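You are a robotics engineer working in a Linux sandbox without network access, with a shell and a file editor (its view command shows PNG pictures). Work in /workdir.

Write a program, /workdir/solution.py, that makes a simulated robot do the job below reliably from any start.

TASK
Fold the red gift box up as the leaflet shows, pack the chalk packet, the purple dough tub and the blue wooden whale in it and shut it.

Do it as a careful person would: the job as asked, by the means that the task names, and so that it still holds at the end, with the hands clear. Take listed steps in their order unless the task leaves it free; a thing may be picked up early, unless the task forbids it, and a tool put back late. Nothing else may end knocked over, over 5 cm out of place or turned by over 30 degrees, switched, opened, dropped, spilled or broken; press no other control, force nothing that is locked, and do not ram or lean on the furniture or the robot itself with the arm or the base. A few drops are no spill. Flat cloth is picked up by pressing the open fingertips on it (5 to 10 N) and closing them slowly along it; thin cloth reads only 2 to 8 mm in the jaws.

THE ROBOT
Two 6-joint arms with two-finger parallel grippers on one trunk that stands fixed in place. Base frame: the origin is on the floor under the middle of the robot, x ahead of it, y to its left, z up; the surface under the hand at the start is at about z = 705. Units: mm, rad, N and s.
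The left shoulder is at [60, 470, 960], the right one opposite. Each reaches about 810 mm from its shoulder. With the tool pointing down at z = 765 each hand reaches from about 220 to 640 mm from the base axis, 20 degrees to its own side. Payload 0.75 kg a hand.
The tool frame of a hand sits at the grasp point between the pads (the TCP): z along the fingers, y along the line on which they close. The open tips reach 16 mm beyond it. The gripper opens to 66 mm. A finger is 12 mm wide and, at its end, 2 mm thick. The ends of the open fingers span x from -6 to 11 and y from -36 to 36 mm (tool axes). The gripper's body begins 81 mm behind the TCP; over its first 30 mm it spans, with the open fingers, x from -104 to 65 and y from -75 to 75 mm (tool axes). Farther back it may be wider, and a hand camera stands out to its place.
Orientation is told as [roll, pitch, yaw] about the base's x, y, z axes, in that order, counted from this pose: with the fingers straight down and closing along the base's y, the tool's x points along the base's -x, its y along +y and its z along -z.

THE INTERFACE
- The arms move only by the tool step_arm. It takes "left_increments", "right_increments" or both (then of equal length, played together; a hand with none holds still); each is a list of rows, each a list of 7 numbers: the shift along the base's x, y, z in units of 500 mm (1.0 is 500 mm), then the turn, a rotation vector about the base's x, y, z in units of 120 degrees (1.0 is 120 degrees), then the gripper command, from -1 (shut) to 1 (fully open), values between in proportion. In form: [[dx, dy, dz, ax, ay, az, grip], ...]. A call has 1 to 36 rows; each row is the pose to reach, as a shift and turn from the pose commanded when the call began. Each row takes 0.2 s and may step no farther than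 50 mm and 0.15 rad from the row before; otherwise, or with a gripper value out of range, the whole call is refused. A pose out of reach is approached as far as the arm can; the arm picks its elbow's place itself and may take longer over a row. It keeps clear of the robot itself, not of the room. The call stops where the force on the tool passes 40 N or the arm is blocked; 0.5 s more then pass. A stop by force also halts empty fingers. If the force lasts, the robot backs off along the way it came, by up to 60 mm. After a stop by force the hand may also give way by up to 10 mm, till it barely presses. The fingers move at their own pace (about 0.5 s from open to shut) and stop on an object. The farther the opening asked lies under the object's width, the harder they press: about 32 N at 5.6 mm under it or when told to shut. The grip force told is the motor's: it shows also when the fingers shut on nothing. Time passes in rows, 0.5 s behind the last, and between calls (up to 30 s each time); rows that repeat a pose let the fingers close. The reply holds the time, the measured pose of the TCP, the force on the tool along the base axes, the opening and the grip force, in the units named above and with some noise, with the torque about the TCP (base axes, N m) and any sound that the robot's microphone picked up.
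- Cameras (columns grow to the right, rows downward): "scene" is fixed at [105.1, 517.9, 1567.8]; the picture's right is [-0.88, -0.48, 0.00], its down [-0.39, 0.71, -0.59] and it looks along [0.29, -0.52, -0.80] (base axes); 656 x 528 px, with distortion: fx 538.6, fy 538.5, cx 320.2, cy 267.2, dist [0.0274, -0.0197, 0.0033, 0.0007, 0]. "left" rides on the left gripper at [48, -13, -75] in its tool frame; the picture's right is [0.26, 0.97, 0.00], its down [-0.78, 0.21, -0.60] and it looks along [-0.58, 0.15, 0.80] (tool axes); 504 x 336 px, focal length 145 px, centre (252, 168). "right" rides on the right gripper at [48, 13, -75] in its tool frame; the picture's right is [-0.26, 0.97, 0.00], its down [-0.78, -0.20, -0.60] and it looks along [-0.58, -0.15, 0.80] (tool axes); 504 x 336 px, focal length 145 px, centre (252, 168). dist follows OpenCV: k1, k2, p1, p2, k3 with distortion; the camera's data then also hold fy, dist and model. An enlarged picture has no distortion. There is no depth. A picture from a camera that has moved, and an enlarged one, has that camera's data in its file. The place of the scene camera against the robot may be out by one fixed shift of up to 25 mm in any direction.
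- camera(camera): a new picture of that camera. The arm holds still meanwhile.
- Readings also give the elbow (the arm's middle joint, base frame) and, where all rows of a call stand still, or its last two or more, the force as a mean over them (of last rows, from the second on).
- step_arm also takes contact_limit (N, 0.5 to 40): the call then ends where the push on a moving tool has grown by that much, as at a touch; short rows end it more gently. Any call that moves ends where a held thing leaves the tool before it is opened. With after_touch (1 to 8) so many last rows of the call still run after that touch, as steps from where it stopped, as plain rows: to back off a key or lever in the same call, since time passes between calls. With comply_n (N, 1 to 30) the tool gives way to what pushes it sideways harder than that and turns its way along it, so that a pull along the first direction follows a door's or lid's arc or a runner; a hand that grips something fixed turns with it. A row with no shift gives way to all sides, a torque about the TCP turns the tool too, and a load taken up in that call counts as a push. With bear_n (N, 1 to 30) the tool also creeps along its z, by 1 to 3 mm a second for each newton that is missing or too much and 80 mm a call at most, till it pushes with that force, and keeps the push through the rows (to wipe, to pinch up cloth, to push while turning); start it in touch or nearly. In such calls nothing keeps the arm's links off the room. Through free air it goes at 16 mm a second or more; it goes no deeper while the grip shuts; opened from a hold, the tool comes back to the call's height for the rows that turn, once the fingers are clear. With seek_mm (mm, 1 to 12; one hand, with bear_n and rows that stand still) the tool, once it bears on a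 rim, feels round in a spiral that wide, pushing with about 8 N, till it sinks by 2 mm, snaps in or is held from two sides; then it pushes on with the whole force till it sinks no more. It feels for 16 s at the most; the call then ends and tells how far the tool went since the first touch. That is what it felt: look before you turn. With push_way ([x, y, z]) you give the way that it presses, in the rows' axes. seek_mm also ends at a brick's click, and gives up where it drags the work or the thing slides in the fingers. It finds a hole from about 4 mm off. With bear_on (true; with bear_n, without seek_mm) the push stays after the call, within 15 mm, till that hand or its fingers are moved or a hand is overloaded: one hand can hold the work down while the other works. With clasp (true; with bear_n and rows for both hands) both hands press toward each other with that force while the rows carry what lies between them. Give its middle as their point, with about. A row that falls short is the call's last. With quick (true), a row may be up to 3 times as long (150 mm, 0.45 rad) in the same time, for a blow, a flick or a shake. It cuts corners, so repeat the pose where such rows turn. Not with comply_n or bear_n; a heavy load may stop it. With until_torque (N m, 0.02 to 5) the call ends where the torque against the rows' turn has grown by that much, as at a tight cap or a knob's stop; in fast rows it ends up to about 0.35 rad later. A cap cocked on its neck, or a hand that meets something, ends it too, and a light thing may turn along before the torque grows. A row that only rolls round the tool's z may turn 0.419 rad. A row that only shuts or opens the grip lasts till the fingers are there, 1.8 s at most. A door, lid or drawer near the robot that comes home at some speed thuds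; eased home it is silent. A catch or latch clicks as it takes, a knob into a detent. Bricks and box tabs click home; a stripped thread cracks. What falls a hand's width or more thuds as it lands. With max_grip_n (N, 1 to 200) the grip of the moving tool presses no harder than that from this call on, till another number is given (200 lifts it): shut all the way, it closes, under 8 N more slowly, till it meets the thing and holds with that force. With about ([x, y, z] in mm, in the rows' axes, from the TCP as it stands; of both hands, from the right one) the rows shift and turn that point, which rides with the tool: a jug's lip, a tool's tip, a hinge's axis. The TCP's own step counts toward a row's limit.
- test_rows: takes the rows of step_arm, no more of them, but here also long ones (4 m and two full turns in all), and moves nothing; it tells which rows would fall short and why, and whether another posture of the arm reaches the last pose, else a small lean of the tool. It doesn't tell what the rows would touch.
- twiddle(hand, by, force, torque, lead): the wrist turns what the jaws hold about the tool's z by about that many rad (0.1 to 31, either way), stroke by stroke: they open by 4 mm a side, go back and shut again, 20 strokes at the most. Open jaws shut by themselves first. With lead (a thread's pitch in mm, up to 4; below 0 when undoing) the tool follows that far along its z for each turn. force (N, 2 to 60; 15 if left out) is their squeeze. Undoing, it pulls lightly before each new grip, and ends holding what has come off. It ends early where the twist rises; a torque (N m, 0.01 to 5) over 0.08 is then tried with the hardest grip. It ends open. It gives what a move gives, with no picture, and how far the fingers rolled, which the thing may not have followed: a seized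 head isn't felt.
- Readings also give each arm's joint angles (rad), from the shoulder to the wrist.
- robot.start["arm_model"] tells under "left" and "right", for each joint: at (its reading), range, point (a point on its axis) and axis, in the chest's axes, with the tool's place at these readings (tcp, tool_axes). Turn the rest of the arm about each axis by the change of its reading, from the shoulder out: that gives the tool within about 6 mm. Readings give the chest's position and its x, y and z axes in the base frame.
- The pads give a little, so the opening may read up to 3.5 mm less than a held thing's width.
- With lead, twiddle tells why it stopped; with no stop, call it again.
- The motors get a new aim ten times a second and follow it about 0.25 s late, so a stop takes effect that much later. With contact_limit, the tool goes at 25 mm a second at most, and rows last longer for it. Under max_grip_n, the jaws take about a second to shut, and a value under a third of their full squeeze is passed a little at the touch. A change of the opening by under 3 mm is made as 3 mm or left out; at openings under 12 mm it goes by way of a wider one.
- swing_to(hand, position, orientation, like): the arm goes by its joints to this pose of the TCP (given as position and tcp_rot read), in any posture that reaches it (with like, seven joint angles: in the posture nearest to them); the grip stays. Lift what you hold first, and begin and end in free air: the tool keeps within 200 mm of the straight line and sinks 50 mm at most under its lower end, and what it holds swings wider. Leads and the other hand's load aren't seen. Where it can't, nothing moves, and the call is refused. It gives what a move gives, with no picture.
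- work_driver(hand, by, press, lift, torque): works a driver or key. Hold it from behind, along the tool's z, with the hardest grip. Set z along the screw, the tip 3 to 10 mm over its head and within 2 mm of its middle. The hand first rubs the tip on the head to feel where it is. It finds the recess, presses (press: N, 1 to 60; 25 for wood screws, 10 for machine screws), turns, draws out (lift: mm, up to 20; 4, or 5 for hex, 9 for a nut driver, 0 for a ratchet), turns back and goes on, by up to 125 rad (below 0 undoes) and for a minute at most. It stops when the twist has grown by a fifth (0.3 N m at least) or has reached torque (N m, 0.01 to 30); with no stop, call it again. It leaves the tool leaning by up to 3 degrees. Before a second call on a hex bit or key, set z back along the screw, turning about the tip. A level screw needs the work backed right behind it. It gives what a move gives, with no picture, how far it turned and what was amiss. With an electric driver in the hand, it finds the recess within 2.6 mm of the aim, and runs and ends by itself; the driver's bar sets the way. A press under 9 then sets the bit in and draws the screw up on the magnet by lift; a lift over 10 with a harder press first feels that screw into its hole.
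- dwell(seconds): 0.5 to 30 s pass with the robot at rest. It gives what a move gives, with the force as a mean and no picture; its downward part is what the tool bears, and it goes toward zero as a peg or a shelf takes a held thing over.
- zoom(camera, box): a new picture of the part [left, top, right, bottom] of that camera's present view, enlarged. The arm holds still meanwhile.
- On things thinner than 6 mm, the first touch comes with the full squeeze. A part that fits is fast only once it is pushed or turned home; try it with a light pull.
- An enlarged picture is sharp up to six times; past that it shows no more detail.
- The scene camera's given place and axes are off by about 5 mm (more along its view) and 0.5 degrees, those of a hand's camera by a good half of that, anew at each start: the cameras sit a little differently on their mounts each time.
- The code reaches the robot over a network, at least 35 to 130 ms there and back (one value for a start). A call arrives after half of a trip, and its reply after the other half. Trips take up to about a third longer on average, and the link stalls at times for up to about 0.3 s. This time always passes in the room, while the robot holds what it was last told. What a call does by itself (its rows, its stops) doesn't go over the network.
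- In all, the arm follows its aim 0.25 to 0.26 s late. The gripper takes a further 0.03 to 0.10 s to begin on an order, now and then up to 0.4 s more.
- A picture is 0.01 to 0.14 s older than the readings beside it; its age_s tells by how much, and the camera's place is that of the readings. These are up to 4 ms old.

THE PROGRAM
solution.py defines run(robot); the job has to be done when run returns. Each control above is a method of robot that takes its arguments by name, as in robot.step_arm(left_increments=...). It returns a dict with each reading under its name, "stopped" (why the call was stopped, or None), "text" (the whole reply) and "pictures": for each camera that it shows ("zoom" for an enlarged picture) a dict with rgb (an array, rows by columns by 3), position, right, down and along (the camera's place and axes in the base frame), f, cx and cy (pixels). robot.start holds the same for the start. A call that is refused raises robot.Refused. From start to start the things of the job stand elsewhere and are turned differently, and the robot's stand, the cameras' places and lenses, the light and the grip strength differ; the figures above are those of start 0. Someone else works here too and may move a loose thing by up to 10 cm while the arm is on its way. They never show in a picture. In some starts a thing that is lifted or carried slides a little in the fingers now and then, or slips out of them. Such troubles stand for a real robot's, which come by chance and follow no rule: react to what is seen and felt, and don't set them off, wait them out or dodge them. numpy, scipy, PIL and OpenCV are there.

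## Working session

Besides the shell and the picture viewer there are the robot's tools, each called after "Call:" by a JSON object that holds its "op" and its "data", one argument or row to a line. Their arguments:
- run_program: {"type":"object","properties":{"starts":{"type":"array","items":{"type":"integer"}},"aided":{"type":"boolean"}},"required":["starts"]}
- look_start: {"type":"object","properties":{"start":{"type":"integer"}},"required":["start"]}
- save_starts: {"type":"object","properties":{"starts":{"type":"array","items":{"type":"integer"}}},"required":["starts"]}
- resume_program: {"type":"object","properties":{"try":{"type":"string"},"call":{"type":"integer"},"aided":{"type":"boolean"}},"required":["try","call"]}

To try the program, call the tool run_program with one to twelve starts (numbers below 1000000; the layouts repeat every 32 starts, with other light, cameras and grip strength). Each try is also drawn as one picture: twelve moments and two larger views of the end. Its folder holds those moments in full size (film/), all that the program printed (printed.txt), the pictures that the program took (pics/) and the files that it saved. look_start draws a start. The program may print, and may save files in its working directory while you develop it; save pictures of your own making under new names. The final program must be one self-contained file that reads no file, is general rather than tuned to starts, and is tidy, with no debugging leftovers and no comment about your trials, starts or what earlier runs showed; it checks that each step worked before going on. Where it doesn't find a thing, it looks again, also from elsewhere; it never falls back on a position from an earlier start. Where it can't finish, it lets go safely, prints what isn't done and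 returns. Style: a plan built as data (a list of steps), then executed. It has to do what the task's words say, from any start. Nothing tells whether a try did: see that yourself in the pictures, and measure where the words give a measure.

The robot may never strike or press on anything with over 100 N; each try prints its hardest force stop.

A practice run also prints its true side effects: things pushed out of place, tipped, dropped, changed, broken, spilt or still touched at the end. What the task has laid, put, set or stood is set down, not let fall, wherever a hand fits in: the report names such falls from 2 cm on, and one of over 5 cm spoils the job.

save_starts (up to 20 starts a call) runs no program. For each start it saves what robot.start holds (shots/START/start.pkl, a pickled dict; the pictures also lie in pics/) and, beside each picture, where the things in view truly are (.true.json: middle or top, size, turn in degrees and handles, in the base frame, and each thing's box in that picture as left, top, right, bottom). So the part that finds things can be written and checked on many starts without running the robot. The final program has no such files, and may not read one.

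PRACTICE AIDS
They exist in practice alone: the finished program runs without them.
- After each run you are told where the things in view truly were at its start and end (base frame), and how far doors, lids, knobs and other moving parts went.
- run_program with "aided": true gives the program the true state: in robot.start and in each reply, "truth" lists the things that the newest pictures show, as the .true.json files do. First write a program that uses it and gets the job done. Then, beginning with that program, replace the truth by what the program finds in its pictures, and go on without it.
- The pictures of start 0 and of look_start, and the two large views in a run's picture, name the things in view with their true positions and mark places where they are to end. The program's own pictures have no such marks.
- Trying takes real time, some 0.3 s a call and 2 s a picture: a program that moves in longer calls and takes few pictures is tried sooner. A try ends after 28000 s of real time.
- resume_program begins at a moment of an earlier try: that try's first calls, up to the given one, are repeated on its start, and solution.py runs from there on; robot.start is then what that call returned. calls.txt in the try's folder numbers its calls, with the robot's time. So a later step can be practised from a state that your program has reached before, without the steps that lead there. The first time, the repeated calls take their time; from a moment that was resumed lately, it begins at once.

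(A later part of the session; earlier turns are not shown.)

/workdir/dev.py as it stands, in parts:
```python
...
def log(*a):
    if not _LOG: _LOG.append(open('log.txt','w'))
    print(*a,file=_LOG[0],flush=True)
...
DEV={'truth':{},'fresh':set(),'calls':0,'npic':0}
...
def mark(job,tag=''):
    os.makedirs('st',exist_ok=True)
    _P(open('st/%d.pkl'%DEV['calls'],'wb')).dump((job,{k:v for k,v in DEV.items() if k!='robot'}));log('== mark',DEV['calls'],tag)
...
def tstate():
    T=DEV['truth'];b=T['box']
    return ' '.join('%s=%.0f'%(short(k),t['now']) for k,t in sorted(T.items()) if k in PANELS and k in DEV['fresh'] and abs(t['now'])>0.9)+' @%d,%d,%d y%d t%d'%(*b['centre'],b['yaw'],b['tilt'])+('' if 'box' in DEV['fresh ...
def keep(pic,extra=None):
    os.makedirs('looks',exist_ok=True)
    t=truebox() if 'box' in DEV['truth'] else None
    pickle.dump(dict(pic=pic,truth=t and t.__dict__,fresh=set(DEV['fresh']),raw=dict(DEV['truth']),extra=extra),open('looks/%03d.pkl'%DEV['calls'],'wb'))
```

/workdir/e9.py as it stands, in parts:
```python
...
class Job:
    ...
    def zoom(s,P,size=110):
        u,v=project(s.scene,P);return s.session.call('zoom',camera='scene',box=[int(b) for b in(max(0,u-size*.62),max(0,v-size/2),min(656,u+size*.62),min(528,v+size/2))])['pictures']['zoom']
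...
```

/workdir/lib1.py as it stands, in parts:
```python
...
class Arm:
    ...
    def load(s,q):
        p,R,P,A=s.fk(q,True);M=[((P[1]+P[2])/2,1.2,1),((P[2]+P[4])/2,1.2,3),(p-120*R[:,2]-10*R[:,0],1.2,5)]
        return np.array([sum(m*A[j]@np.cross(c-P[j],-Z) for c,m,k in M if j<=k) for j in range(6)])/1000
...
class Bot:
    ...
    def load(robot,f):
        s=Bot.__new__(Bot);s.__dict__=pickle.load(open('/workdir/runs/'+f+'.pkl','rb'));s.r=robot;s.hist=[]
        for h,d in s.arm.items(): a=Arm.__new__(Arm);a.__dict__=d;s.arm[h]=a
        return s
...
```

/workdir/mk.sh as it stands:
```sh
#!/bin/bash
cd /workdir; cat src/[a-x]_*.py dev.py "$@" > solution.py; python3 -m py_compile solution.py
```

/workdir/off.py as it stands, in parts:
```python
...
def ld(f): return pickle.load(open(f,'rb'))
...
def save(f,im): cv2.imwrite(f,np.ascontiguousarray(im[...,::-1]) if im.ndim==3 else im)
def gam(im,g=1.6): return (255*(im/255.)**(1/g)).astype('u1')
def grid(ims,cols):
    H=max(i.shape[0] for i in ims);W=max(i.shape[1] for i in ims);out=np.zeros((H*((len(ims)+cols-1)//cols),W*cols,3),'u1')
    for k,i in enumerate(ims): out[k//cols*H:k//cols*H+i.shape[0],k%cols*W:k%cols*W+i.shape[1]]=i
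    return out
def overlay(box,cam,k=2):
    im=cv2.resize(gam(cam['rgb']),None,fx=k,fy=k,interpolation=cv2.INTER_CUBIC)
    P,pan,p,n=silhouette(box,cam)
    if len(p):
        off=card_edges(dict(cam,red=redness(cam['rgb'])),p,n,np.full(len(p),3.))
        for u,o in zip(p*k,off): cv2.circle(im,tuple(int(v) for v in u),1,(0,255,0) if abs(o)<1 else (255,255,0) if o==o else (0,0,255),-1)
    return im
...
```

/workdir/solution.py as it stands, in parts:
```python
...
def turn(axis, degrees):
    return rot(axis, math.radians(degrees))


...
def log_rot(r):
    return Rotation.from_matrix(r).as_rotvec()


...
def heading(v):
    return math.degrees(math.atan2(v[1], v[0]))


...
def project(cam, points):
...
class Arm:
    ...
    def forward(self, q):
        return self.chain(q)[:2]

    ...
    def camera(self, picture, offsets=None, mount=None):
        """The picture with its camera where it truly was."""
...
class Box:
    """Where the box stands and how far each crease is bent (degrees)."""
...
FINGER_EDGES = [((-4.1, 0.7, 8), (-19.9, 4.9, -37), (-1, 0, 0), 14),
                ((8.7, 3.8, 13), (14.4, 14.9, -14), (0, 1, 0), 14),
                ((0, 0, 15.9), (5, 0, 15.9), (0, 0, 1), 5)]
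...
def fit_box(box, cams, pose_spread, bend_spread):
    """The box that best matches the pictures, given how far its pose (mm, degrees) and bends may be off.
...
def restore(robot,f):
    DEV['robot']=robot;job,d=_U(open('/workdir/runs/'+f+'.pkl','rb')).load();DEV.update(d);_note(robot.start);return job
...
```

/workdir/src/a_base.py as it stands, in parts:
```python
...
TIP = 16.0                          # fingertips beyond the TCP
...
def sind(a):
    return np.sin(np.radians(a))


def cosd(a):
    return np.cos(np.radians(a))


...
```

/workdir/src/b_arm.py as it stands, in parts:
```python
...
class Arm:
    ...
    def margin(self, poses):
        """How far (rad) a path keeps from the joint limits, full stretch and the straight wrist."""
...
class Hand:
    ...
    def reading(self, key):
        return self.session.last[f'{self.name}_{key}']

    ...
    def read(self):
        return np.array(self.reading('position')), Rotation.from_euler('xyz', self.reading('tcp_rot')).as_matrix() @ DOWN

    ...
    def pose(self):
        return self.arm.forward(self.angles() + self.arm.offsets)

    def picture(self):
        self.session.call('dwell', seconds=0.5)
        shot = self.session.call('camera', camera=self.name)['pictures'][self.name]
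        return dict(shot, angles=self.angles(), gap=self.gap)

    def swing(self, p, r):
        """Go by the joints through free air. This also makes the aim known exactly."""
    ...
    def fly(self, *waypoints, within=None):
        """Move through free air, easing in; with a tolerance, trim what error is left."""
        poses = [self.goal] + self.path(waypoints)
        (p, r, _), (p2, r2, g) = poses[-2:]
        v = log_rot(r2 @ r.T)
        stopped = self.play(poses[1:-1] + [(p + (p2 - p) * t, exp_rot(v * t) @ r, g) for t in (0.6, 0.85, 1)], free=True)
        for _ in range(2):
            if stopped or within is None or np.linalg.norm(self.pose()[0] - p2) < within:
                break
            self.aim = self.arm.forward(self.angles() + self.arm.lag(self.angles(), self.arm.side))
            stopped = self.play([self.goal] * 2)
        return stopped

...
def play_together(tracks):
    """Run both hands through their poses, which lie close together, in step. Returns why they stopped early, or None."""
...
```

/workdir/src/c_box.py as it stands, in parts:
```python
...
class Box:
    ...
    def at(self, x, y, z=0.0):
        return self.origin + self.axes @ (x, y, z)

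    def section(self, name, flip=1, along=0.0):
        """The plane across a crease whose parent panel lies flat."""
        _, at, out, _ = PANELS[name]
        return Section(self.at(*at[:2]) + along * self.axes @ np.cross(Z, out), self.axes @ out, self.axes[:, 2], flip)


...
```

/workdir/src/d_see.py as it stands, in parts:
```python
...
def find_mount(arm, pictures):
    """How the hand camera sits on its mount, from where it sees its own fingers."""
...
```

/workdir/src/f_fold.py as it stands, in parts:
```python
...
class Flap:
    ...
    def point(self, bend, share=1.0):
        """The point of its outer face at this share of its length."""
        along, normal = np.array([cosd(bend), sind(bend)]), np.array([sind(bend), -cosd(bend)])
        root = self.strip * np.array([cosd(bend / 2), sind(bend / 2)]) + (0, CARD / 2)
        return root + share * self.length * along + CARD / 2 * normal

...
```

View /workdir/v/m.png

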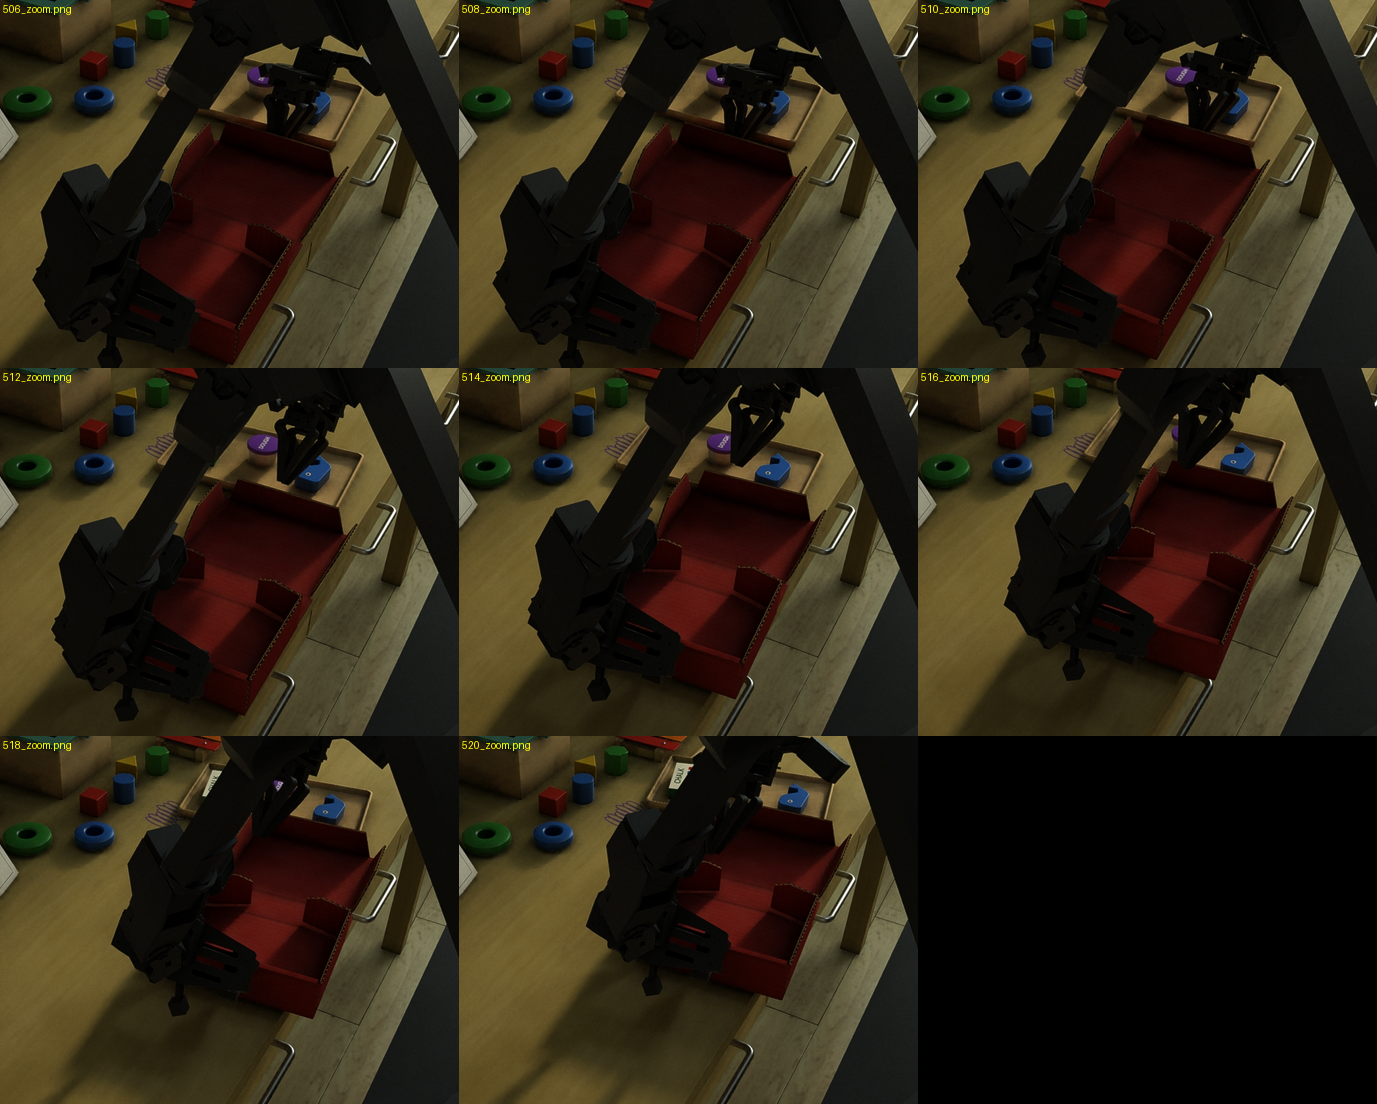

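```bash
cd /workdir; cat off.py | head -30; cat > t.py <<'E'
import solution as S, numpy as np, pickle
from solution import *
class R: start={}
s=restore(R(),'052_start21/st/436')
for h in(s.left,s.right):
    a=h.arm;print(h.name,len(a.lags));print(a.friction*1000)
    for f,l,u in a.lags[-9:]: print((l*1000).round(1),(np.sum(f*a.friction,1)*1000).round(1),f[:,2],u*1)
print(np.round(s.right.arm.limits,2))
E
python3 t.py; tail -32 runs/052_start21/calls.txt | cut -c1-200
```

```text
import pickle,glob,sys,time
for f in sorted(glob.glob('/workdir/src/[a-x]_*.py')): exec(open(f).read())
np.set_printoptions(precision=1,suppress=True,linewidth=200)
log=print
def ld(f): return pickle.load(open(f,'rb'))
def start(s): return ld(f'/workdir/shots/{s}/start.pkl')
def save(f,im): cv2.imwrite(f,np.ascontiguousarray(im[...,::-1]) if im.ndim==3 else im)
def gam(im,g=1.6): return (255*(im/255.)**(1/g)).astype('u1')
def grid(ims,cols):
    H=max(i.shape[0] for i in ims);W=max(i.shape[1] for i in ims);out=np.zeros((H*((len(ims)+cols-1)//cols),W*cols,3),'u1')
    for k,i in enumerate(ims): out[k//cols*H:k//cols*H+i.shape[0],k%cols*W:k%cols*W+i.shape[1]]=i
    return out
def overlay(box,cam,k=2):
    im=cv2.resize(gam(cam['rgb']),None,fx=k,fy=k,interpolation=cv2.INTER_CUBIC)
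    P,pan,p,n=silhouette(box,cam)
    if len(p):
        off=card_edges(dict(cam,red=redness(cam['rgb'])),p,n,np.full(len(p),3.))
        for u,o in zip(p*k,off): cv2.circle(im,tuple(int(v) for v in u),1,(0,255,0) if abs(o)<1 else (255,255,0) if o==o else (0,0,255),-1)
    return im
def tb(l): d=l['truth'];return Box(d['origin'],d['axes'],d['bends'])
left 46
[[  0.1   0.    3.8   0. ]
 [ -0.6 -14.1   6.6   3.4]
 [ -0.6 -11.4   3.9   3.2]
 [ -0.3   0.    2.9  -0. ]
 [  0.2   3.    3.    0.2]
 [ -0.4  -0.2   5.2   0. ]]
[ -2.9   2.3 -20.5  -1.8  10.7   0.2] [-3.7 -8.6 -0.8 -3.3 -2.8 -5.6] [-1.  1.  1. -1. -1. -1.] [0 0 0 0 1 0]
[-3.2 -8.8 -0.3 -3.7 -2.5 -4.3] [-3.7 -8.8 -0.9 -3.3 -2.8 -5.6] [-1.  1.  1. -1. -1. -1.] [0 0 1 0 1 0]
[ 2.8 -9.1  2.9  1.5 -3.2 -0.5] [ 3.9 -8.2 -0.7  2.6 -2.8  4.8] [ 1.  1.  1.  1. -1.  1.] [0 1 0 0 1 0]
[ 4.2 -5.7 -2.  -0.8 -6.   7.4] [ 3.9 -7.8 -0.6  2.6 -2.8  4.8] [ 1.  1.  1.  1. -1.  1.] [0 1 0 0 1 0]
[ 5.8 -8.   0.1  0.7 -3.8  9. ] [ 3.9 -7.7 -0.5  2.6 -2.8  4.8] [ 1.  1.  1.  1. -1.  1.] [0 1 0 0 1 0]
[ 4.8 -8.6  3.1  1.2 -6.5  5.2] [ 3.9 -7.7 -0.5  2.6 -2.8  4.8] [ 1.  1.  1.  1. -1.  1.] [0 1 0 0 1 0]
[ 3.9 -6.6 -1.1  0.8 -1.8  3.6] [ 3.9 -7.7 -0.5  2.6 -2.8  4.8] [ 1.  1.  1.  1. -1.  1.] [0 1 0 0 1 0]
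[ 4.2  0.4 -5.9  1.6 -1.8  2.8] [-3.7 -1.2 -4.   2.6 -2.9 -5.6] [-1.   1.  -0.2  1.  -1.  -1. ] [0 1 0 0 1 0]
[ -3.7 -14.3   0.   -3.2   3.9  -6.3] [ -3.7 -22.7   1.4  -3.3  -3.   -5.6] [-1. -1.  1. -1. -1. -1.] [1 0 0 1 0 0]
right 9
[[ -0.5   0.    3.5   0. ]
 [  0.2 -15.4  10.8   8.6]
 [ -1.5 -40.3   8.6   8.8]
 [ -2.  -10.8   4.5  -1.8]
 [  5.9  32.7  10.4  -2. ]
 [ -1.8  -1.5   2.9  -0.1]]
[  2.1   5.9 -49.2  -0.1  26.9  -4. ] [  3.    1.4 -37.8   2.6  17.1  -4.7] [ 1.  1. -1.  1.  1. -1.] [0 1 1 0 1 1]
[ -4.9  -4.1 -24.6   3.   10.1  -3.4] [ -4.    1.5 -36.6   3.   16.8  -4.7] [-1.  1. -1.  1.  1. -1.] [0 0 0 1 0 1]
[  2.7  -8.2 -16.8  -8.1   2.5  -5.4] [  3.    1.3 -37.   -6.6  16.8  -4.7] [ 1.  1. -1. -1.  1. -1.] [1 0 0 1 0 0]
[  3.  -36.8  -7.7 -17.8   7.7  22.2] [  3.  -38.9  -7.6  -6.5  -2.2   1. ] [ 1. -1.  1. -1. -1.  1.] [0 0 1 1 1 1]
[  0.6  -5.5 -29.    6.4  12.5  -8.8] [  3.    1.2 -36.5   1.9  16.5   1. ] [ 1.  1. -1.  1.  1.  1.] [0 1 1 0 1 1]
[ -4.1 -42.7  -0.9   4.7  -1.6  -3.2] [ -4.  -43.9  -9.9   2.6  -3.6  -2.9] [-1.  -1.   1.   1.  -1.  -0.4] [1 0 0 1 0 0]
[-3.8 -7.7 -6.4 -0.   9.2  0.2] [-4.   2.4 -7.4  2.8 16.6 -4.7] [-1.  1.  1.  1.  1. -1.] [0 0 0 1 0 1]
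[ -2.3 -40.4 -11.2   2.6   4.1  -7.7] [ -2.7 -40.1 -14.9  -6.2  16.8   1. ] [-0.6 -1.   0.5 -1.   1.   1. ] [0 1 0 1 0 1]
[  1.6   5.  -15.    3.2 -10.1 -10.5] [  3.    2.1 -32.1   2.8  -4.1  -4.7] [ 1.  1. -1.  1. -1. -1.] [0 1 0 1 1 1]
[[-3.   3. ]
 [-1.6  1.4]
 [-0.2  2.9]
 [-3.   3. ]
 [-1.8  2.2]
 [-3.   3. ]]
419 953.9 s camera
420 958.5 s step_arm
421 959.6 s dwell
422 959.8 s camera
423 963.1 s step_arm
424 964.2 s dwell
425 964.3 s camera
426 968.3 s step_arm
427 969.4 s dwell
428 969.5 s camera
429 972.0 s swing_to
430 974.0 s step_arm
431 975.5 s step_arm
432 977.8 s swing_to
433 979.6 s step_arm
434 980.7 s step_arm
435 981.7 s step_arm
436 981.8 s zoom
437 982.8 s step_arm
438 983.0 s zoom
439 985.0 s step_arm
440 985.1 s zoom
441 987.6 s step_arm
442 987.7 s zoom
443 990.1 s step_arm
444 990.2 s zoom
445 992.7 s step_arm
446 992.8 s zoom
447 996.0 s step_arm
448 996.1 s zoom
449 999.4 s step_arm
450 999.5 s zoom
```

```bash
cd /workdir; cat > t.py <<'E'
import solution as S, numpy as np, pickle,glob,time
from solution import *
from off import overlay,grid,save,ld,tb
class R: start={}
s=restore(R(),'051_start21/st/428')
arm=s.right.arm
L=[ld(f) for f in sorted(glob.glob('runs/051_start21/looks/*.pkl'))];L=[l for l in L if l['extra'].get('hand')]
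box=Box(s.rbox.origin,s.rbox.axes,s.box.bends);print(box.bends,arm.mount[:3],np.degrees(arm.mount[3:]))
spread=np.radians([1.5,1.5,1.5,2,2.5,2])
ims=[]
for it in range(3):
    seen=[]
    for l in L:
        pic=l['pic'];t=time.time();b,_,q=fit_box(box,[arm.camera(pic)],[10,10,8,3,3,3],{})
        p,r=arm.forward(pic['angles']+arm.offsets);seen.append((pic['angles'],(p-b.origin)@b.axes,b.axes.T@r))
        print(it,'%.2f'%q,b.origin-box.origin,np.degrees(log_rot(b.axes@box.axes.T)),np.degrees(pic['angles']),'%.2f'%(time.time()-t))
        if it==2: ims.append(overlay(b,arm.camera(pic),1))
    def misfit(x):
        out=[x[:6]/spread,(x[6:8]-s.box.origin[:2])/10];R=turn(Z,x[8]);T=np.array([x[6],x[7],705])
        for a,p,r in seen:
            Q,S=arm.forward(a+x[:6]);out+=[(T+R@p-Q)/1.5,log_rot(R@r@S.T)/.006]
        return np.concatenate(out)
    r=least_squares(misfit,np.r_[arm.offsets,box.origin[:2],heading(box.axes[:,0])],loss='soft_l1');x=r.x
    arm.offsets=x[:6];box=Box([x[6],x[7],705],turn(Z,x[8]),box.bends)
    print('cal',np.degrees(x[:6]),x[6:],np.abs(r.fun[8:]).mean().round(2))
save('v/m.png',grid(ims,3))
E
python3 t.py
```

```text
{'floor': 0.0, 'front wall': 89.4, 'wall top': 90.3, 'inner wall': 88.9, 'back wall': -0.2, 'lid': 0.1, 'lid flap': np.float64(85.8), 'right side': 89.2, 'right front ear': 89.6, 'right back ear': 75.2, 'right lid wing': np.float64(70.7), 'left side': 89.2, 'left front ear': np.float64(87.6710226960187), 'left back ear': 67.8, 'left lid wing': 85.5} [0.7 6.6 2.3] [1.2 0.1 3.7]
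0 0.51 [-1.1  2.2 -6.9] [-1.2 -0.6  0. ] [56.6 64.8 29.   0.2 77.8 -0.1] 0.14
0 0.68 [-5.4 -2.7  4.8] [ 1.3 -0.2 -0.2] [ 45.   65.1  41.7  23.9  63.  -80. ] 0.12
0 0.49 [-0.7  2.2  3.6] [ 0.8 -0.1  0.2] [ 61.4  70.3  29.5 -11.   70.5 -91.7] 0.11
0 0.58 [ 1.7 -7.  -1.4] [-0.2  1.   0.4] [ 56.4  51.1  81.2   0.5  11.8 -19.5] 0.14
0 0.39 [ 8.4 -7.9  2.6] [ 1.9 -1.6  0.3] [ 71.   72.8  33.1 -31.2  67.5  79.5] 0.08
0 0.50 [-2.1  4.1 -5. ] [-1.8  5.3 -0.4] [52.4 67.9 40.  11.  58.2 84.5] 0.06
0 0.49 [-7.2  2.2  5.7] [ 0.5 -0.5 -0.2] [ 45.7  58.4  73.2  57.3  29.5 -31.8] 0.12
cal [-0.7 -1.5  1.   0.2  1.3 -4.8] [412.2 287.6 179. ] 2.69
1 0.51 [-1.2  1.9 -7.2] [-1.3 -0.6  0. ] [56.6 64.8 29.   0.2 77.8 -0.1] 0.12
1 0.68 [-5.7 -2.8  4.8] [ 1.3 -0.2 -0.2] [ 45.   65.1  41.7  23.9  63.  -80. ] 0.12
1 0.49 [-0.5  1.9  3.2] [ 0.7 -0.   0.1] [ 61.4  70.3  29.5 -11.   70.5 -91.7] 0.11
1 0.58 [ 2. -7. -2.] [-0.3  1.   0.3] [ 56.4  51.1  81.2   0.5  11.8 -19.5] 0.14
1 0.39 [ 8.7 -8.5  2.9] [ 2.  -1.6  0.3] [ 71.   72.8  33.1 -31.2  67.5  79.5] 0.08
1 0.49 [-2.2  4.  -5.2] [-1.9  5.3 -0.4] [52.4 67.9 40.  11.  58.2 84.5] 0.06
1 0.49 [-7.6  2.7  6.1] [ 0.6 -0.5 -0.1] [ 45.7  58.4  73.2  57.3  29.5 -31.8] 0.12
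cal [-0.7 -1.5  1.   0.2  1.3 -4.8] [412.1 287.7 179. ] 2.74
2 0.51 [-1.2  1.9 -7.2] [-1.3 -0.6  0. ] [56.6 64.8 29.   0.2 77.8 -0.1] 0.12
2 0.68 [-5.7 -2.8  4.8] [ 1.3 -0.2 -0.2] [ 45.   65.1  41.7  23.9  63.  -80. ] 0.12
2 0.49 [-0.4  1.9  3.2] [ 0.7 -0.   0.1] [ 61.4  70.3  29.5 -11.   70.5 -91.7] 0.11
2 0.58 [ 2.2 -6.9 -2.1] [-0.3  1.   0.3] [ 56.4  51.1  81.2   0.5  11.8 -19.5] 0.13
2 0.38 [ 8.9 -8.6  2.9] [ 2.  -1.7  0.3] [ 71.   72.8  33.1 -31.2  67.5  79.5] 0.09
2 0.49 [-2.2  4.  -5.2] [-1.9  5.3 -0.4] [52.4 67.9 40.  11.  58.2 84.5] 0.07
2 0.49 [-7.6  2.9  6.2] [ 0.6 -0.5 -0.1] [ 45.7  58.4  73.2  57.3  29.5 -31.8] 0.12
cal [-0.7 -1.5  1.   0.2  1.3 -4.8] [412.1 287.7 179. ] 2.75
```

View /workdir/v/m.png

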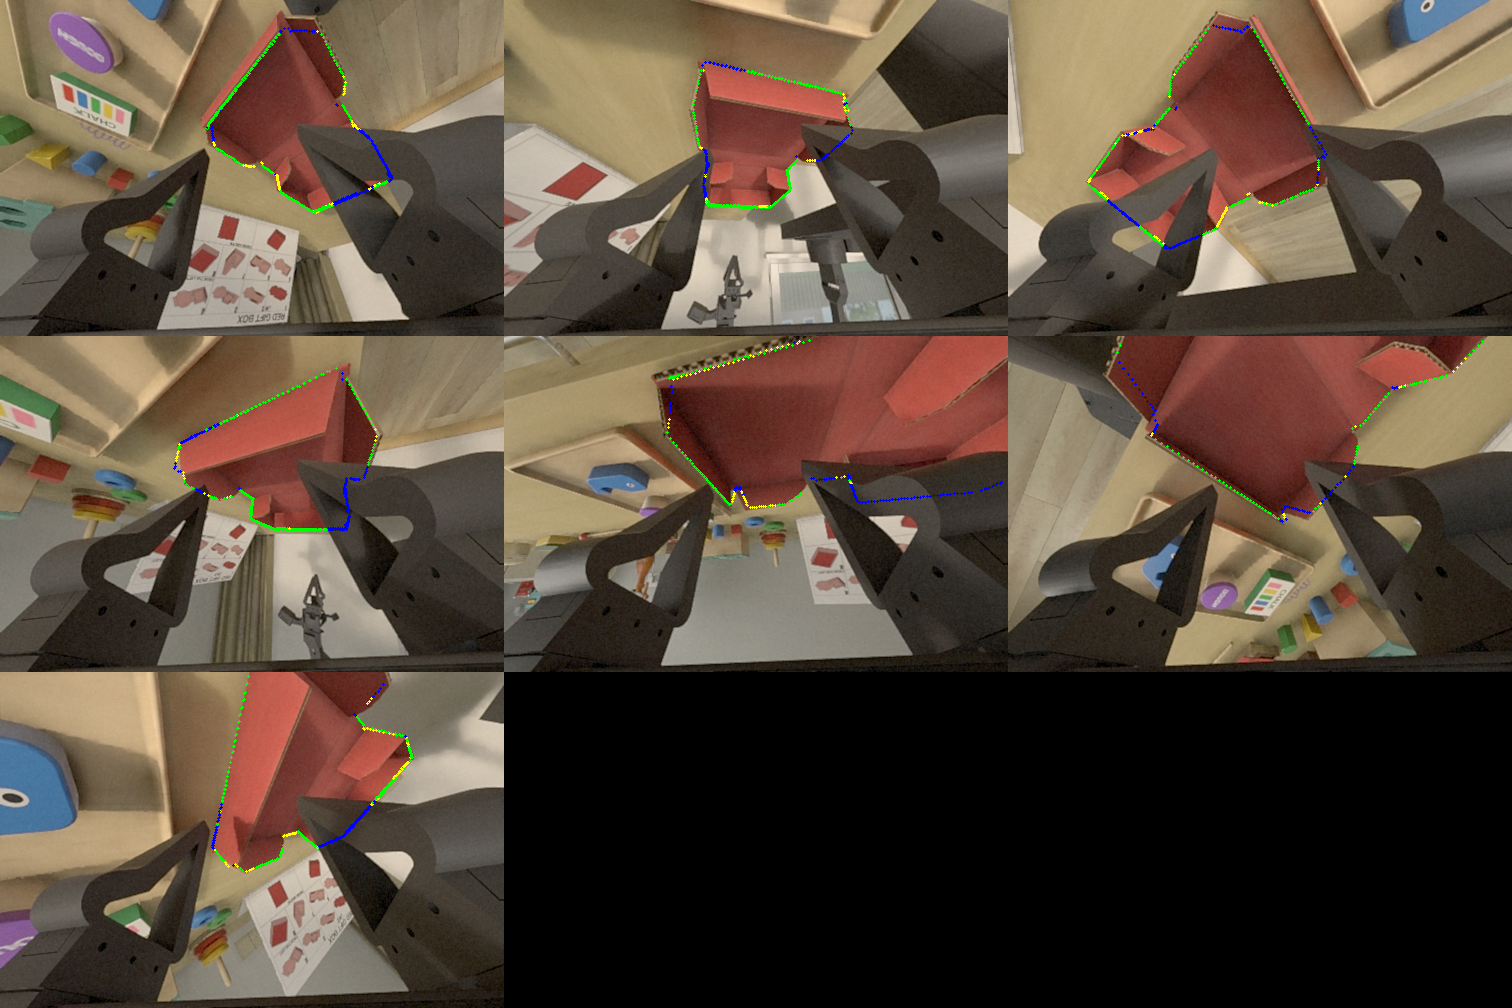

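```bash
cd /workdir; python3 - <<'E'
s=open('t.py').read()
s=s.replace("spread=np.radians([1.5,1.5,1.5,2,2.5,2])\n","""spread=np.radians([1.5,1.5,1.5,2,2.5,2])
box.bends['lid flap']=96.5
for l in L: m=find_mount(arm,[l['pic']]);print(m[:3],np.degrees(m[3:]))
arm.mount=m=find_mount(arm,[l['pic'] for l in L]);print('all',m[:3],np.degrees(m[3:]))
""").replace("range(3)","range(2)").replace("it==2","it==1")
open('t.py','w').write(s)
E
python3 t.py
```

```text
{'floor': 0.0, 'front wall': 89.4, 'wall top': 90.3, 'inner wall': 88.9, 'back wall': -0.2, 'lid': 0.1, 'lid flap': np.float64(85.8), 'right side': 89.2, 'right front ear': 89.6, 'right back ear': 75.2, 'right lid wing': np.float64(70.7), 'left side': 89.2, 'left front ear': np.float64(87.6710226960187), 'left back ear': 67.8, 'left lid wing': 85.5} [0.7 6.6 2.3] [1.2 0.1 3.7]
[0.7 6.6 2.3] [1.2 0.1 3.7]
[-1.1  7.  -2.6] [ 1.7 -0.1  3.1]
[ 0.2  1.7 -2.2] [ 0.  -0.   0.2]
[ 1.1  0.9 -3.1] [-0.1  0.1  0.2]
[ 1.1 -0.4 -3.1] [-0.   0.2  0.3]
[-1.5 -5.   4.6] [-0.   0.  -0.9]
[ 1.   0.8 -2.7] [0.1 0.1 0.4]
all [ 1.4  1.1 -4.2] [-0.2 -0.   0.5]
0 0.50 [-17.7   3.7   2. ] [-0.6  0.2  3.3] [56.6 64.8 29.   0.2 77.8 -0.1] 0.13
0 0.66 [-20.   -7.9  10.5] [ 0.9 -0.5  3. ] [ 45.   65.1  41.7  23.9  63.  -80. ] 0.12
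0 0.51 [-15.1  -4.2   2.6] [-0.8  0.4  3. ] [ 61.4  70.3  29.5 -11.   70.5 -91.7] 0.12
0 0.61 [-14.9 -10.    1.1] [-1.   0.7  3.7] [ 56.4  51.1  81.2   0.5  11.8 -19.5] 0.14
0 0.42 [ -3.4 -11.4   0.6] [-1.  -1.   2.5] [ 71.   72.8  33.1 -31.2  67.5  79.5] 0.08
0 0.64 [-15.7  -5.3   4.2] [-3.3  2.6  2.6] [52.4 67.9 40.  11.  58.2 84.5] 0.06
0 0.44 [-19.4  -2.6  15.5] [ 1.2 -0.5  3.4] [ 45.7  58.4  73.2  57.3  29.5 -31.8] 0.12
cal [-0.8 -0.4  0.2 -0.1  0.2 -3.1] [408.9 284.5 180.4] 2.04
1 0.50 [-0.7 11.3 -2.5] [-0.2 -0.3  0.2] [56.6 64.8 29.   0.2 77.8 -0.1] 0.12
1 0.66 [-2.4 -1.6  2.7] [ 1.  -0.4 -0.3] [ 45.   65.1  41.7  23.9  63.  -80. ] 0.12
1 0.52 [-0.9  3.2 -0.9] [-0.  -0.   0.1] [ 61.4  70.3  29.5 -11.   70.5 -91.7] 0.12
1 0.62 [-1.8 -2.3  0.8] [-0.   0.9  1. ] [ 56.4  51.1  81.2   0.5  11.8 -19.5] 0.13
1 0.32 [ 4.1 -3.3  1.8] [ 1.1 -1.4  0.7] [ 71.   72.8  33.1 -31.2  67.5  79.5] 0.08
1 0.62 [ 0.2  0.8 -1.4] [-2.7  2.4 -0.4] [52.4 67.9 40.  11.  58.2 84.5] 0.06
1 0.42 [-2.1  0.8  6.8] [ 0.9 -0.1  0.3] [ 45.7  58.4  73.2  57.3  29.5 -31.8] 0.13
cal [-1.  -0.2 -0.2 -0.   0.4 -3.6] [ 408.7  284.7 -179.2] 2.12
```

```bash
cd /workdir; cat > t2.py <<'E'
from solution import *
import glob
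from off import grid,save,ld,gam
class R: start={}
s=restore(R(),'051_start21/st/428')
arm=s.right.arm
L=[ld(f) for f in sorted(glob.glob('runs/051_start21/looks/*.pkl'))];LL=L[0];L=[l for l in L if l['extra'].get('hand')]
m=find_mount(arm,[l['pic'] for l in L]);ims=[]
for a,l,m in [(arm,L[0],m),(arm,L[4],m),(arm,L[2],m),(s.left.arm,LL,s.left.arm.mount)]:
    pic=l['pic'];p,r=a.forward(pic['angles']);k=4
    im=cv2.resize(gam(pic['rgb'],2),None,fx=k,fy=k,interpolation=cv2.INTER_CUBIC)
    P=np.vstack([(np.linspace(a_,b,n)+Y*pic['gap']/2)*(1,sg,1) for a_,b,o,n in FINGER_EDGES for sg in(1,-1)])@r.T+p
    for mm,c in((np.zeros(6),(255,0,0)),(m,(0,255,0))):
        for u in project(a.camera(pic,np.zeros(6),mm),P): cv2.circle(im,tuple(int(v) for v in u*k),2,c,-1)
    ims.append(im[400:1200,500:1600]);print(pic['gap'],m[:3],np.degrees(m[3:]))
save('v/m.png',cv2.resize(grid(ims,2),None,fx=.7,fy=.7,interpolation=cv2.INTER_AREA))
E
python3 t2.py
```

```text
66.1 [ 1.4  1.1 -4.2] [-0.2 -0.   0.5]
66.1 [ 1.4  1.1 -4.2] [-0.2 -0.   0.5]
66.1 [ 1.4  1.1 -4.2] [-0.2 -0.   0.5]
65.5 [ 1.  -2.6 -2.4] [0.1 0.4 0.1]
```

View /workdir/v/m.png

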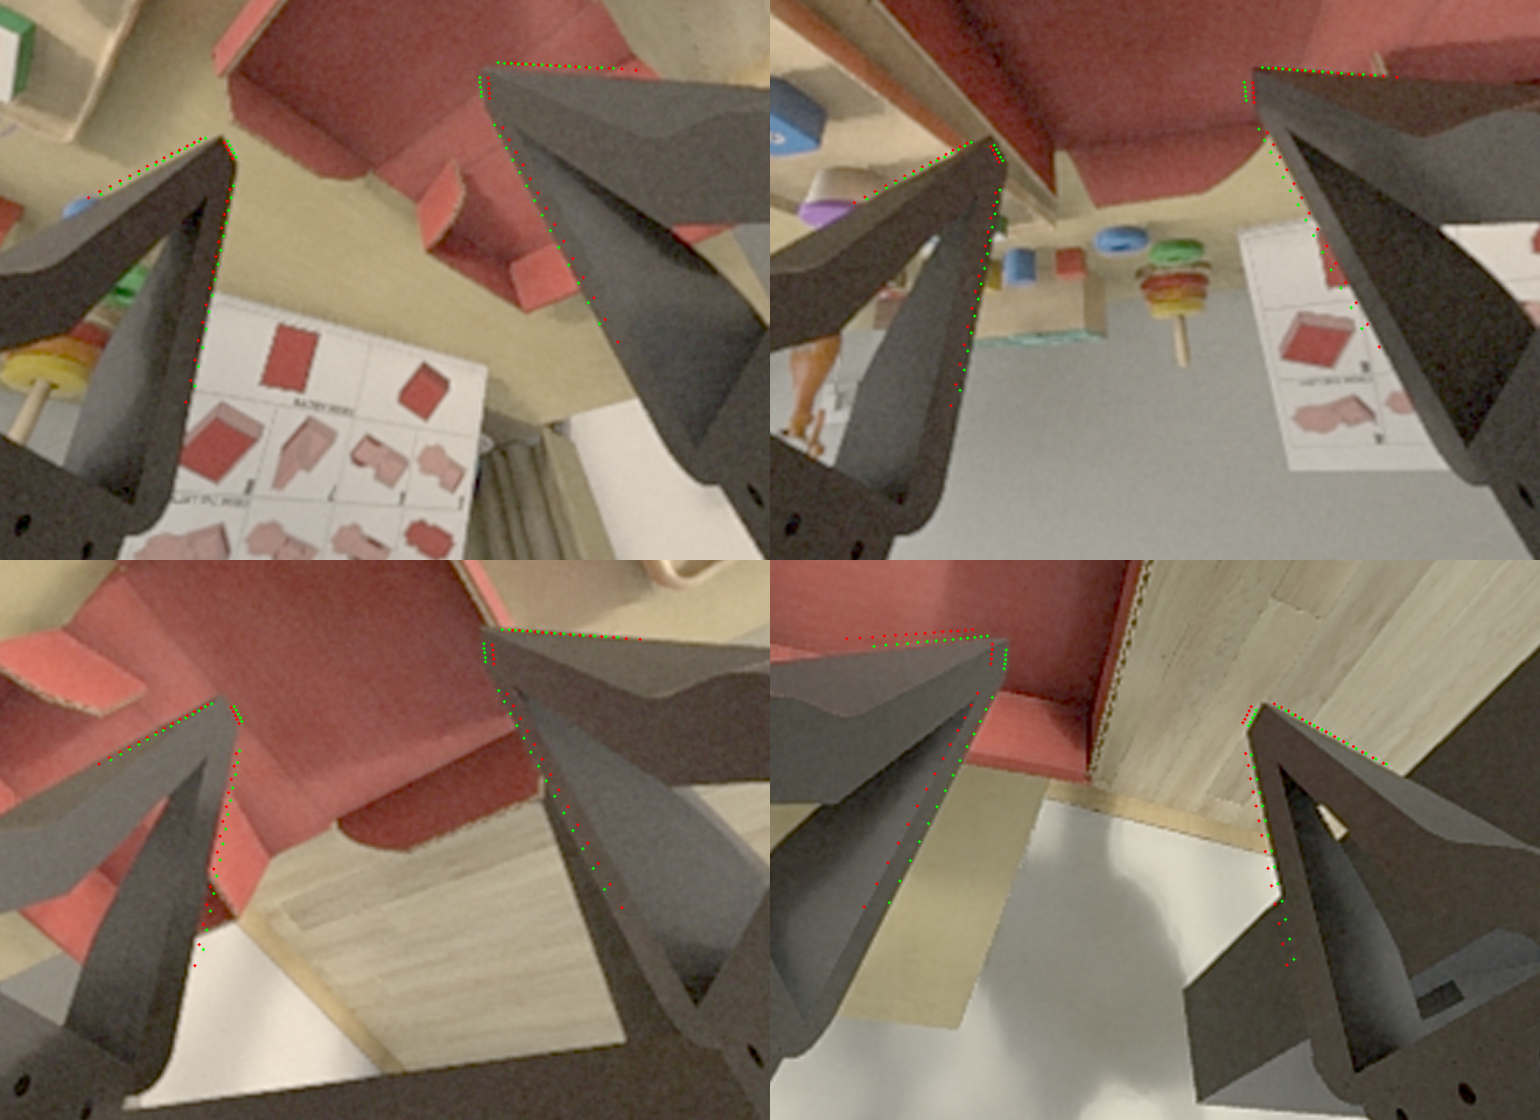

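```bash
cd /workdir; cat > t.py <<'E'
from solution import *
import glob,time
from off import overlay,grid,save,ld,tb,gam
class R: start={}
s=restore(R(),'051_start21/st/428')
arm=s.right.arm
L=[ld(f) for f in sorted(glob.glob('runs/051_start21/looks/*.pkl'))];L=[l for l in L if l['extra'].get('hand')]
box=Box(s.rbox.origin,s.rbox.axes,s.box.bends);box.bends['lid flap']=96.5
def meanpic(pics): return dict(pics[0],rgb=np.mean([p['rgb'].max(2,keepdims=True) for p in pics],0))
mp=meanpic([l['pic'] for l in L]);arm.mount=m=find_mount(arm,[mp]);print('mean',m[:3],np.degrees(m[3:]))
LL=[ld(f)['pic'] for f in sorted(glob.glob('runs/015_start21/looks/*.pkl'))][:7]
ims=[]
if LL:
    ml=meanpic(LL);m2=find_mount(s.left.arm,[ml]);print('left',m2[:3],np.degrees(m2[3:]),s.left.arm.mount[:3])
for a,pic,m in [(arm,mp,m)]+([(s.left.arm,ml,m2)] if LL else []):
    p,r=a.forward(pic['angles']);k=4
    im=cv2.resize(gam(np.repeat(pic['rgb'],3,2),2),None,fx=k,fy=k,interpolation=cv2.INTER_CUBIC)
    P=np.vstack([(np.linspace(a_,b,n)+Y*pic['gap']/2)*(1,sg,1) for a_,b,o,n in FINGER_EDGES for sg in(1,-1)])@r.T+p
    for mm,c in((np.zeros(6),(255,0,0)),(m,(0,255,0))):
        for u in project(a.camera(pic,np.zeros(6),mm),P): cv2.circle(im,tuple(int(v) for v in u*k),2,c,-1)
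    ims.append(im[400:1200,500:1600])
save('v/m.png',cv2.resize(grid(ims,2),None,fx=.7,fy=.7,interpolation=cv2.INTER_AREA))
spread=np.radians([1.5,1.5,1.5,2,2.5,2])
for it in range(3):
    seen=[]
    for l in L:
        pic=l['pic'];t=time.time();b,_,q=fit_box(box,[arm.camera(pic)],[10,10,8,3,3,3],{})
        p,r=arm.forward(pic['angles']+arm.offsets);seen.append((pic['angles'],(p-b.origin)@b.axes,b.axes.T@r))
        if it==2: print(it,'%.2f'%q,b.origin-box.origin,np.degrees(log_rot(b.axes@box.axes.T)),np.degrees(pic['angles']))
    def misfit(x):
        out=[x[:6]/spread,(x[6:8]-s.box.origin[:2])/10];R=turn(Z,x[8]);T=np.array([x[6],x[7],705])
        for a,p,r in seen:
            Q,S=arm.forward(a+x[:6]);out+=[(T+R@p-Q)/1.5,log_rot(R@r@S.T)/.006]
        return np.concatenate(out)
    r=least_squares(misfit,np.r_[arm.offsets,box.origin[:2],heading(box.axes[:,0])],loss='soft_l1');x=r.x
    arm.offsets=x[:6];box=Box([x[6],x[7],705],turn(Z,x[8]),box.bends)
    print('cal',np.degrees(x[:6]),x[6:],np.abs(r.fun[8:]).mean().round(2))
pickle.dump((arm.offsets,arm.mount,box.__dict__),open('rcal.pkl','wb'))
E
python3 t.py
```

```text
mean [ 1.8  0.8 -2.5] [-0.1  0.2  0.3]
left [ 1.  -2.6 -2.3] [0.1 0.4 0.1] [ 1.  -2.6 -2.4]
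cal [-0.9 -0.7  0.4  0.1  0.1 -3. ] [409.1 284.7 180.4] 2.03
cal [-1.  -0.6  0.3  0.2  0.3 -3.3] [ 408.8  284.5 -179.3] 2.11
2 0.49 [-1.9 10.1 -2.8] [-0.2 -0.2  0.2] [56.6 64.8 29.   0.2 77.8 -0.1]
2 0.66 [-1.7 -1.6  3.6] [ 1.1 -0.6 -0.4] [ 45.   65.1  41.7  23.9  63.  -80. ]
2 0.52 [-0.1  2.9 -0.4] [ 0.1 -0.1  0.1] [ 61.4  70.3  29.5 -11.   70.5 -91.7]
2 0.62 [ 0.4 -3.3 -0.2] [-0.2  0.8  0.7] [ 56.4  51.1  81.2   0.5  11.8 -19.5]
2 0.42 [ 4.9 -6.1 -0.3] [ 1.2 -1.7  0.6] [ 71.   72.8  33.1 -31.2  67.5  79.5]
2 0.62 [-1.2  1.3  0. ] [-2.5  2.6 -0.4] [52.4 67.9 40.  11.  58.2 84.5]
2 0.43 [-1.8  0.9  7.1] [ 0.9 -0.2  0.1] [ 45.7  58.4  73.2  57.3  29.5 -31.8]
cal [-1.1 -0.4 -0.1  0.2  0.5 -3.5] [ 409.2  285.1 -179.1] 2.23
```

View /workdir/v/m.png

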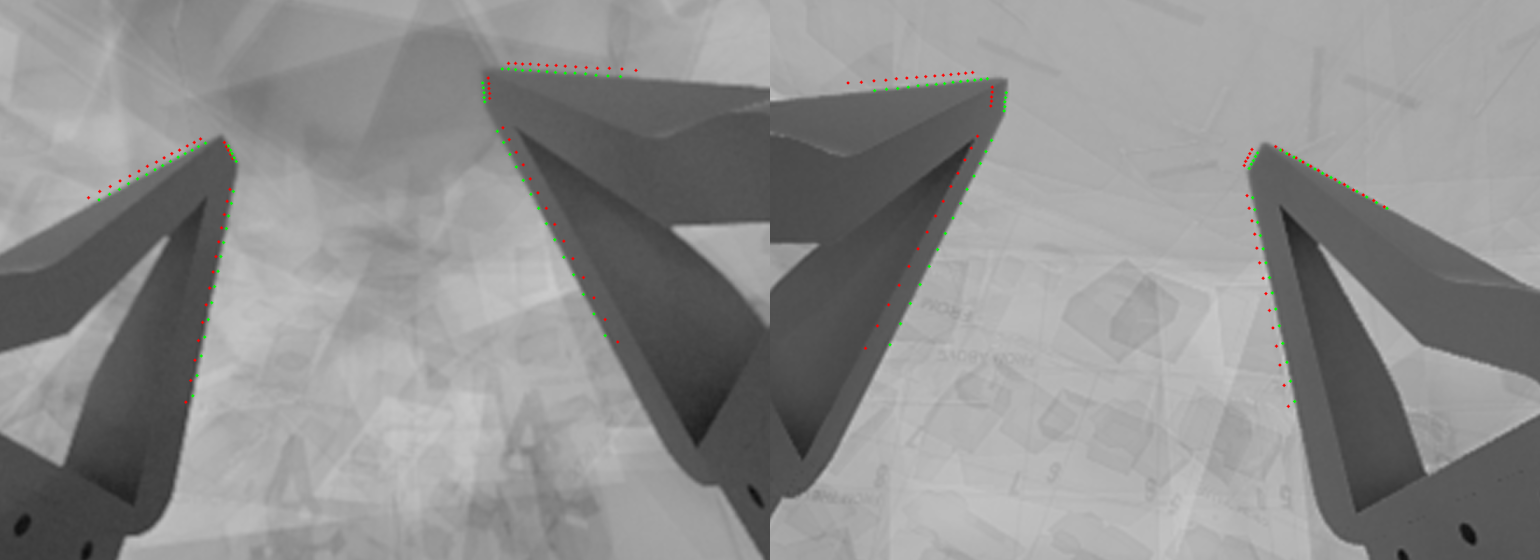

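```bash
cd /workdir; cat > e10.py <<'E'
def corner(bw,lid,flap=96):
    t=bw+lid;f=t+flap
    C=np.array([0,1.5])+51*np.array([cosd(bw),sind(bw)])+143.1*np.array([cosd(t),sind(t)])
    return C,np.array([cosd(f),sind(f)]),np.array([sind(f),-cosd(f)])
def raise_tracks(fbox,bbox,slide,flip,fx=1):
    K=np.array([(0,0,-28,0,0),(0,0,-28,0,16),(7,10,-36,0,16),(18,25,-42,0.1,10),(32,45,-45,.45,6),(50,62,-45,.8,4),(66,76,-45,1,4)],float)
    rows=np.vstack([np.linspace(a,b,n,endpoint=False) for a,b,n in zip(K,K[1:],(4,8,10,10,10,10))]+[K[-1:]])
    fs=fbox.section('front wall');bs=bbox.section('back wall',flip);F=[];B=[]
    z=-fs.out*sind(42)-Z*cosd(42);x=(fs.out*cosd(42)-Z*sind(42))*fx;R=np.stack([x,np.cross(z,x),z],1)
    for bw,lid,roll,u,pre in rows:
        C,t,n=corner(bw,lid);p=C+np.interp(bw+lid,[20,100,140],[15,19,22])*t+1.5*n-pre*np.array([cosd(bw),sind(bw)])
        B.append(bs.pose(p[0]+slide*u,p[1],roll,28))
        F.append((fs.point(4-slide*u,42)-TIP*z,R,66))
    return F,B,rows
E
cat > r.py <<'E'
def run(robot):
    s=restore(robot,'051_start21/st/428');L,R=s.left,s.right
    R.arm.offsets,R.arm.mount,d=pickle.load(open('/workdir/rcal.pkl','rb'));s.rbox=Box(d['origin'],d['axes'],d['bends'])
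    R.arm.lags=[];R.arm.friction=L.arm.friction.copy()
    flip=1;S=130
    F,B,rows=raise_tracks(s.box,s.rbox,S,flip);log('F',L.arm.margin(F),np.array([R.arm.margin([b]) for b in B[::6]])*10)
    fo=s.box.section('front wall').out;bo=-fo
    L.swing(F[0][0]+fo*30+100*Z,F[0][1]);L.fly((F[0][0]+fo*20,*F[0][1:]),(F[0][0]+fo*2,))
    R.swing(B[0][0]+bo*20+110*Z,B[0][1]);R.fly((B[0][0]+bo*20+70*Z,B[0][1],66));pic=R.picture();keep(pic)
    b,_,q=fit_box(s.rbox,[R.arm.camera(pic)],[8,8,5,2,2,2],{});log(q,b.origin-s.rbox.origin,b.at(0,271)-s.rbox.at(0,271))
    s.rbox=Box(s.rbox.origin+b.at(0,271)-s.rbox.at(0,271),s.rbox.axes,s.rbox.bends)
    F,B,rows=raise_tracks(s.box,s.rbox,S,flip)
    R.fly((B[0][0]+bo*8+50*Z,*B[0][1:]),(B[0][0]+bo*8+3*Z,));log(R.pose()[0]-R.goal[0])
    P=s.box.at(0,140,70)
    s.zoom(P,220);log(tstate());mark(s,'ready')
    for a,b in((0,5),(5,9),(9,13),(13,23),(23,33),(33,43),(43,53)):
        play_together({L:F[a:b]+F[b-1:b],R:B[a:b]+B[b-1:b]})
        s.zoom(P,220);log(DEV['calls'],rows[b-1],L.pose()[0]-F[b-1][0],R.pose()[0]-B[b-1][0],np.round(R.reading('ft_force')),tstate())
    mark(s,'raised')
E
./mk.sh e9.py e10.py r.py
```

```text
(no output)
```

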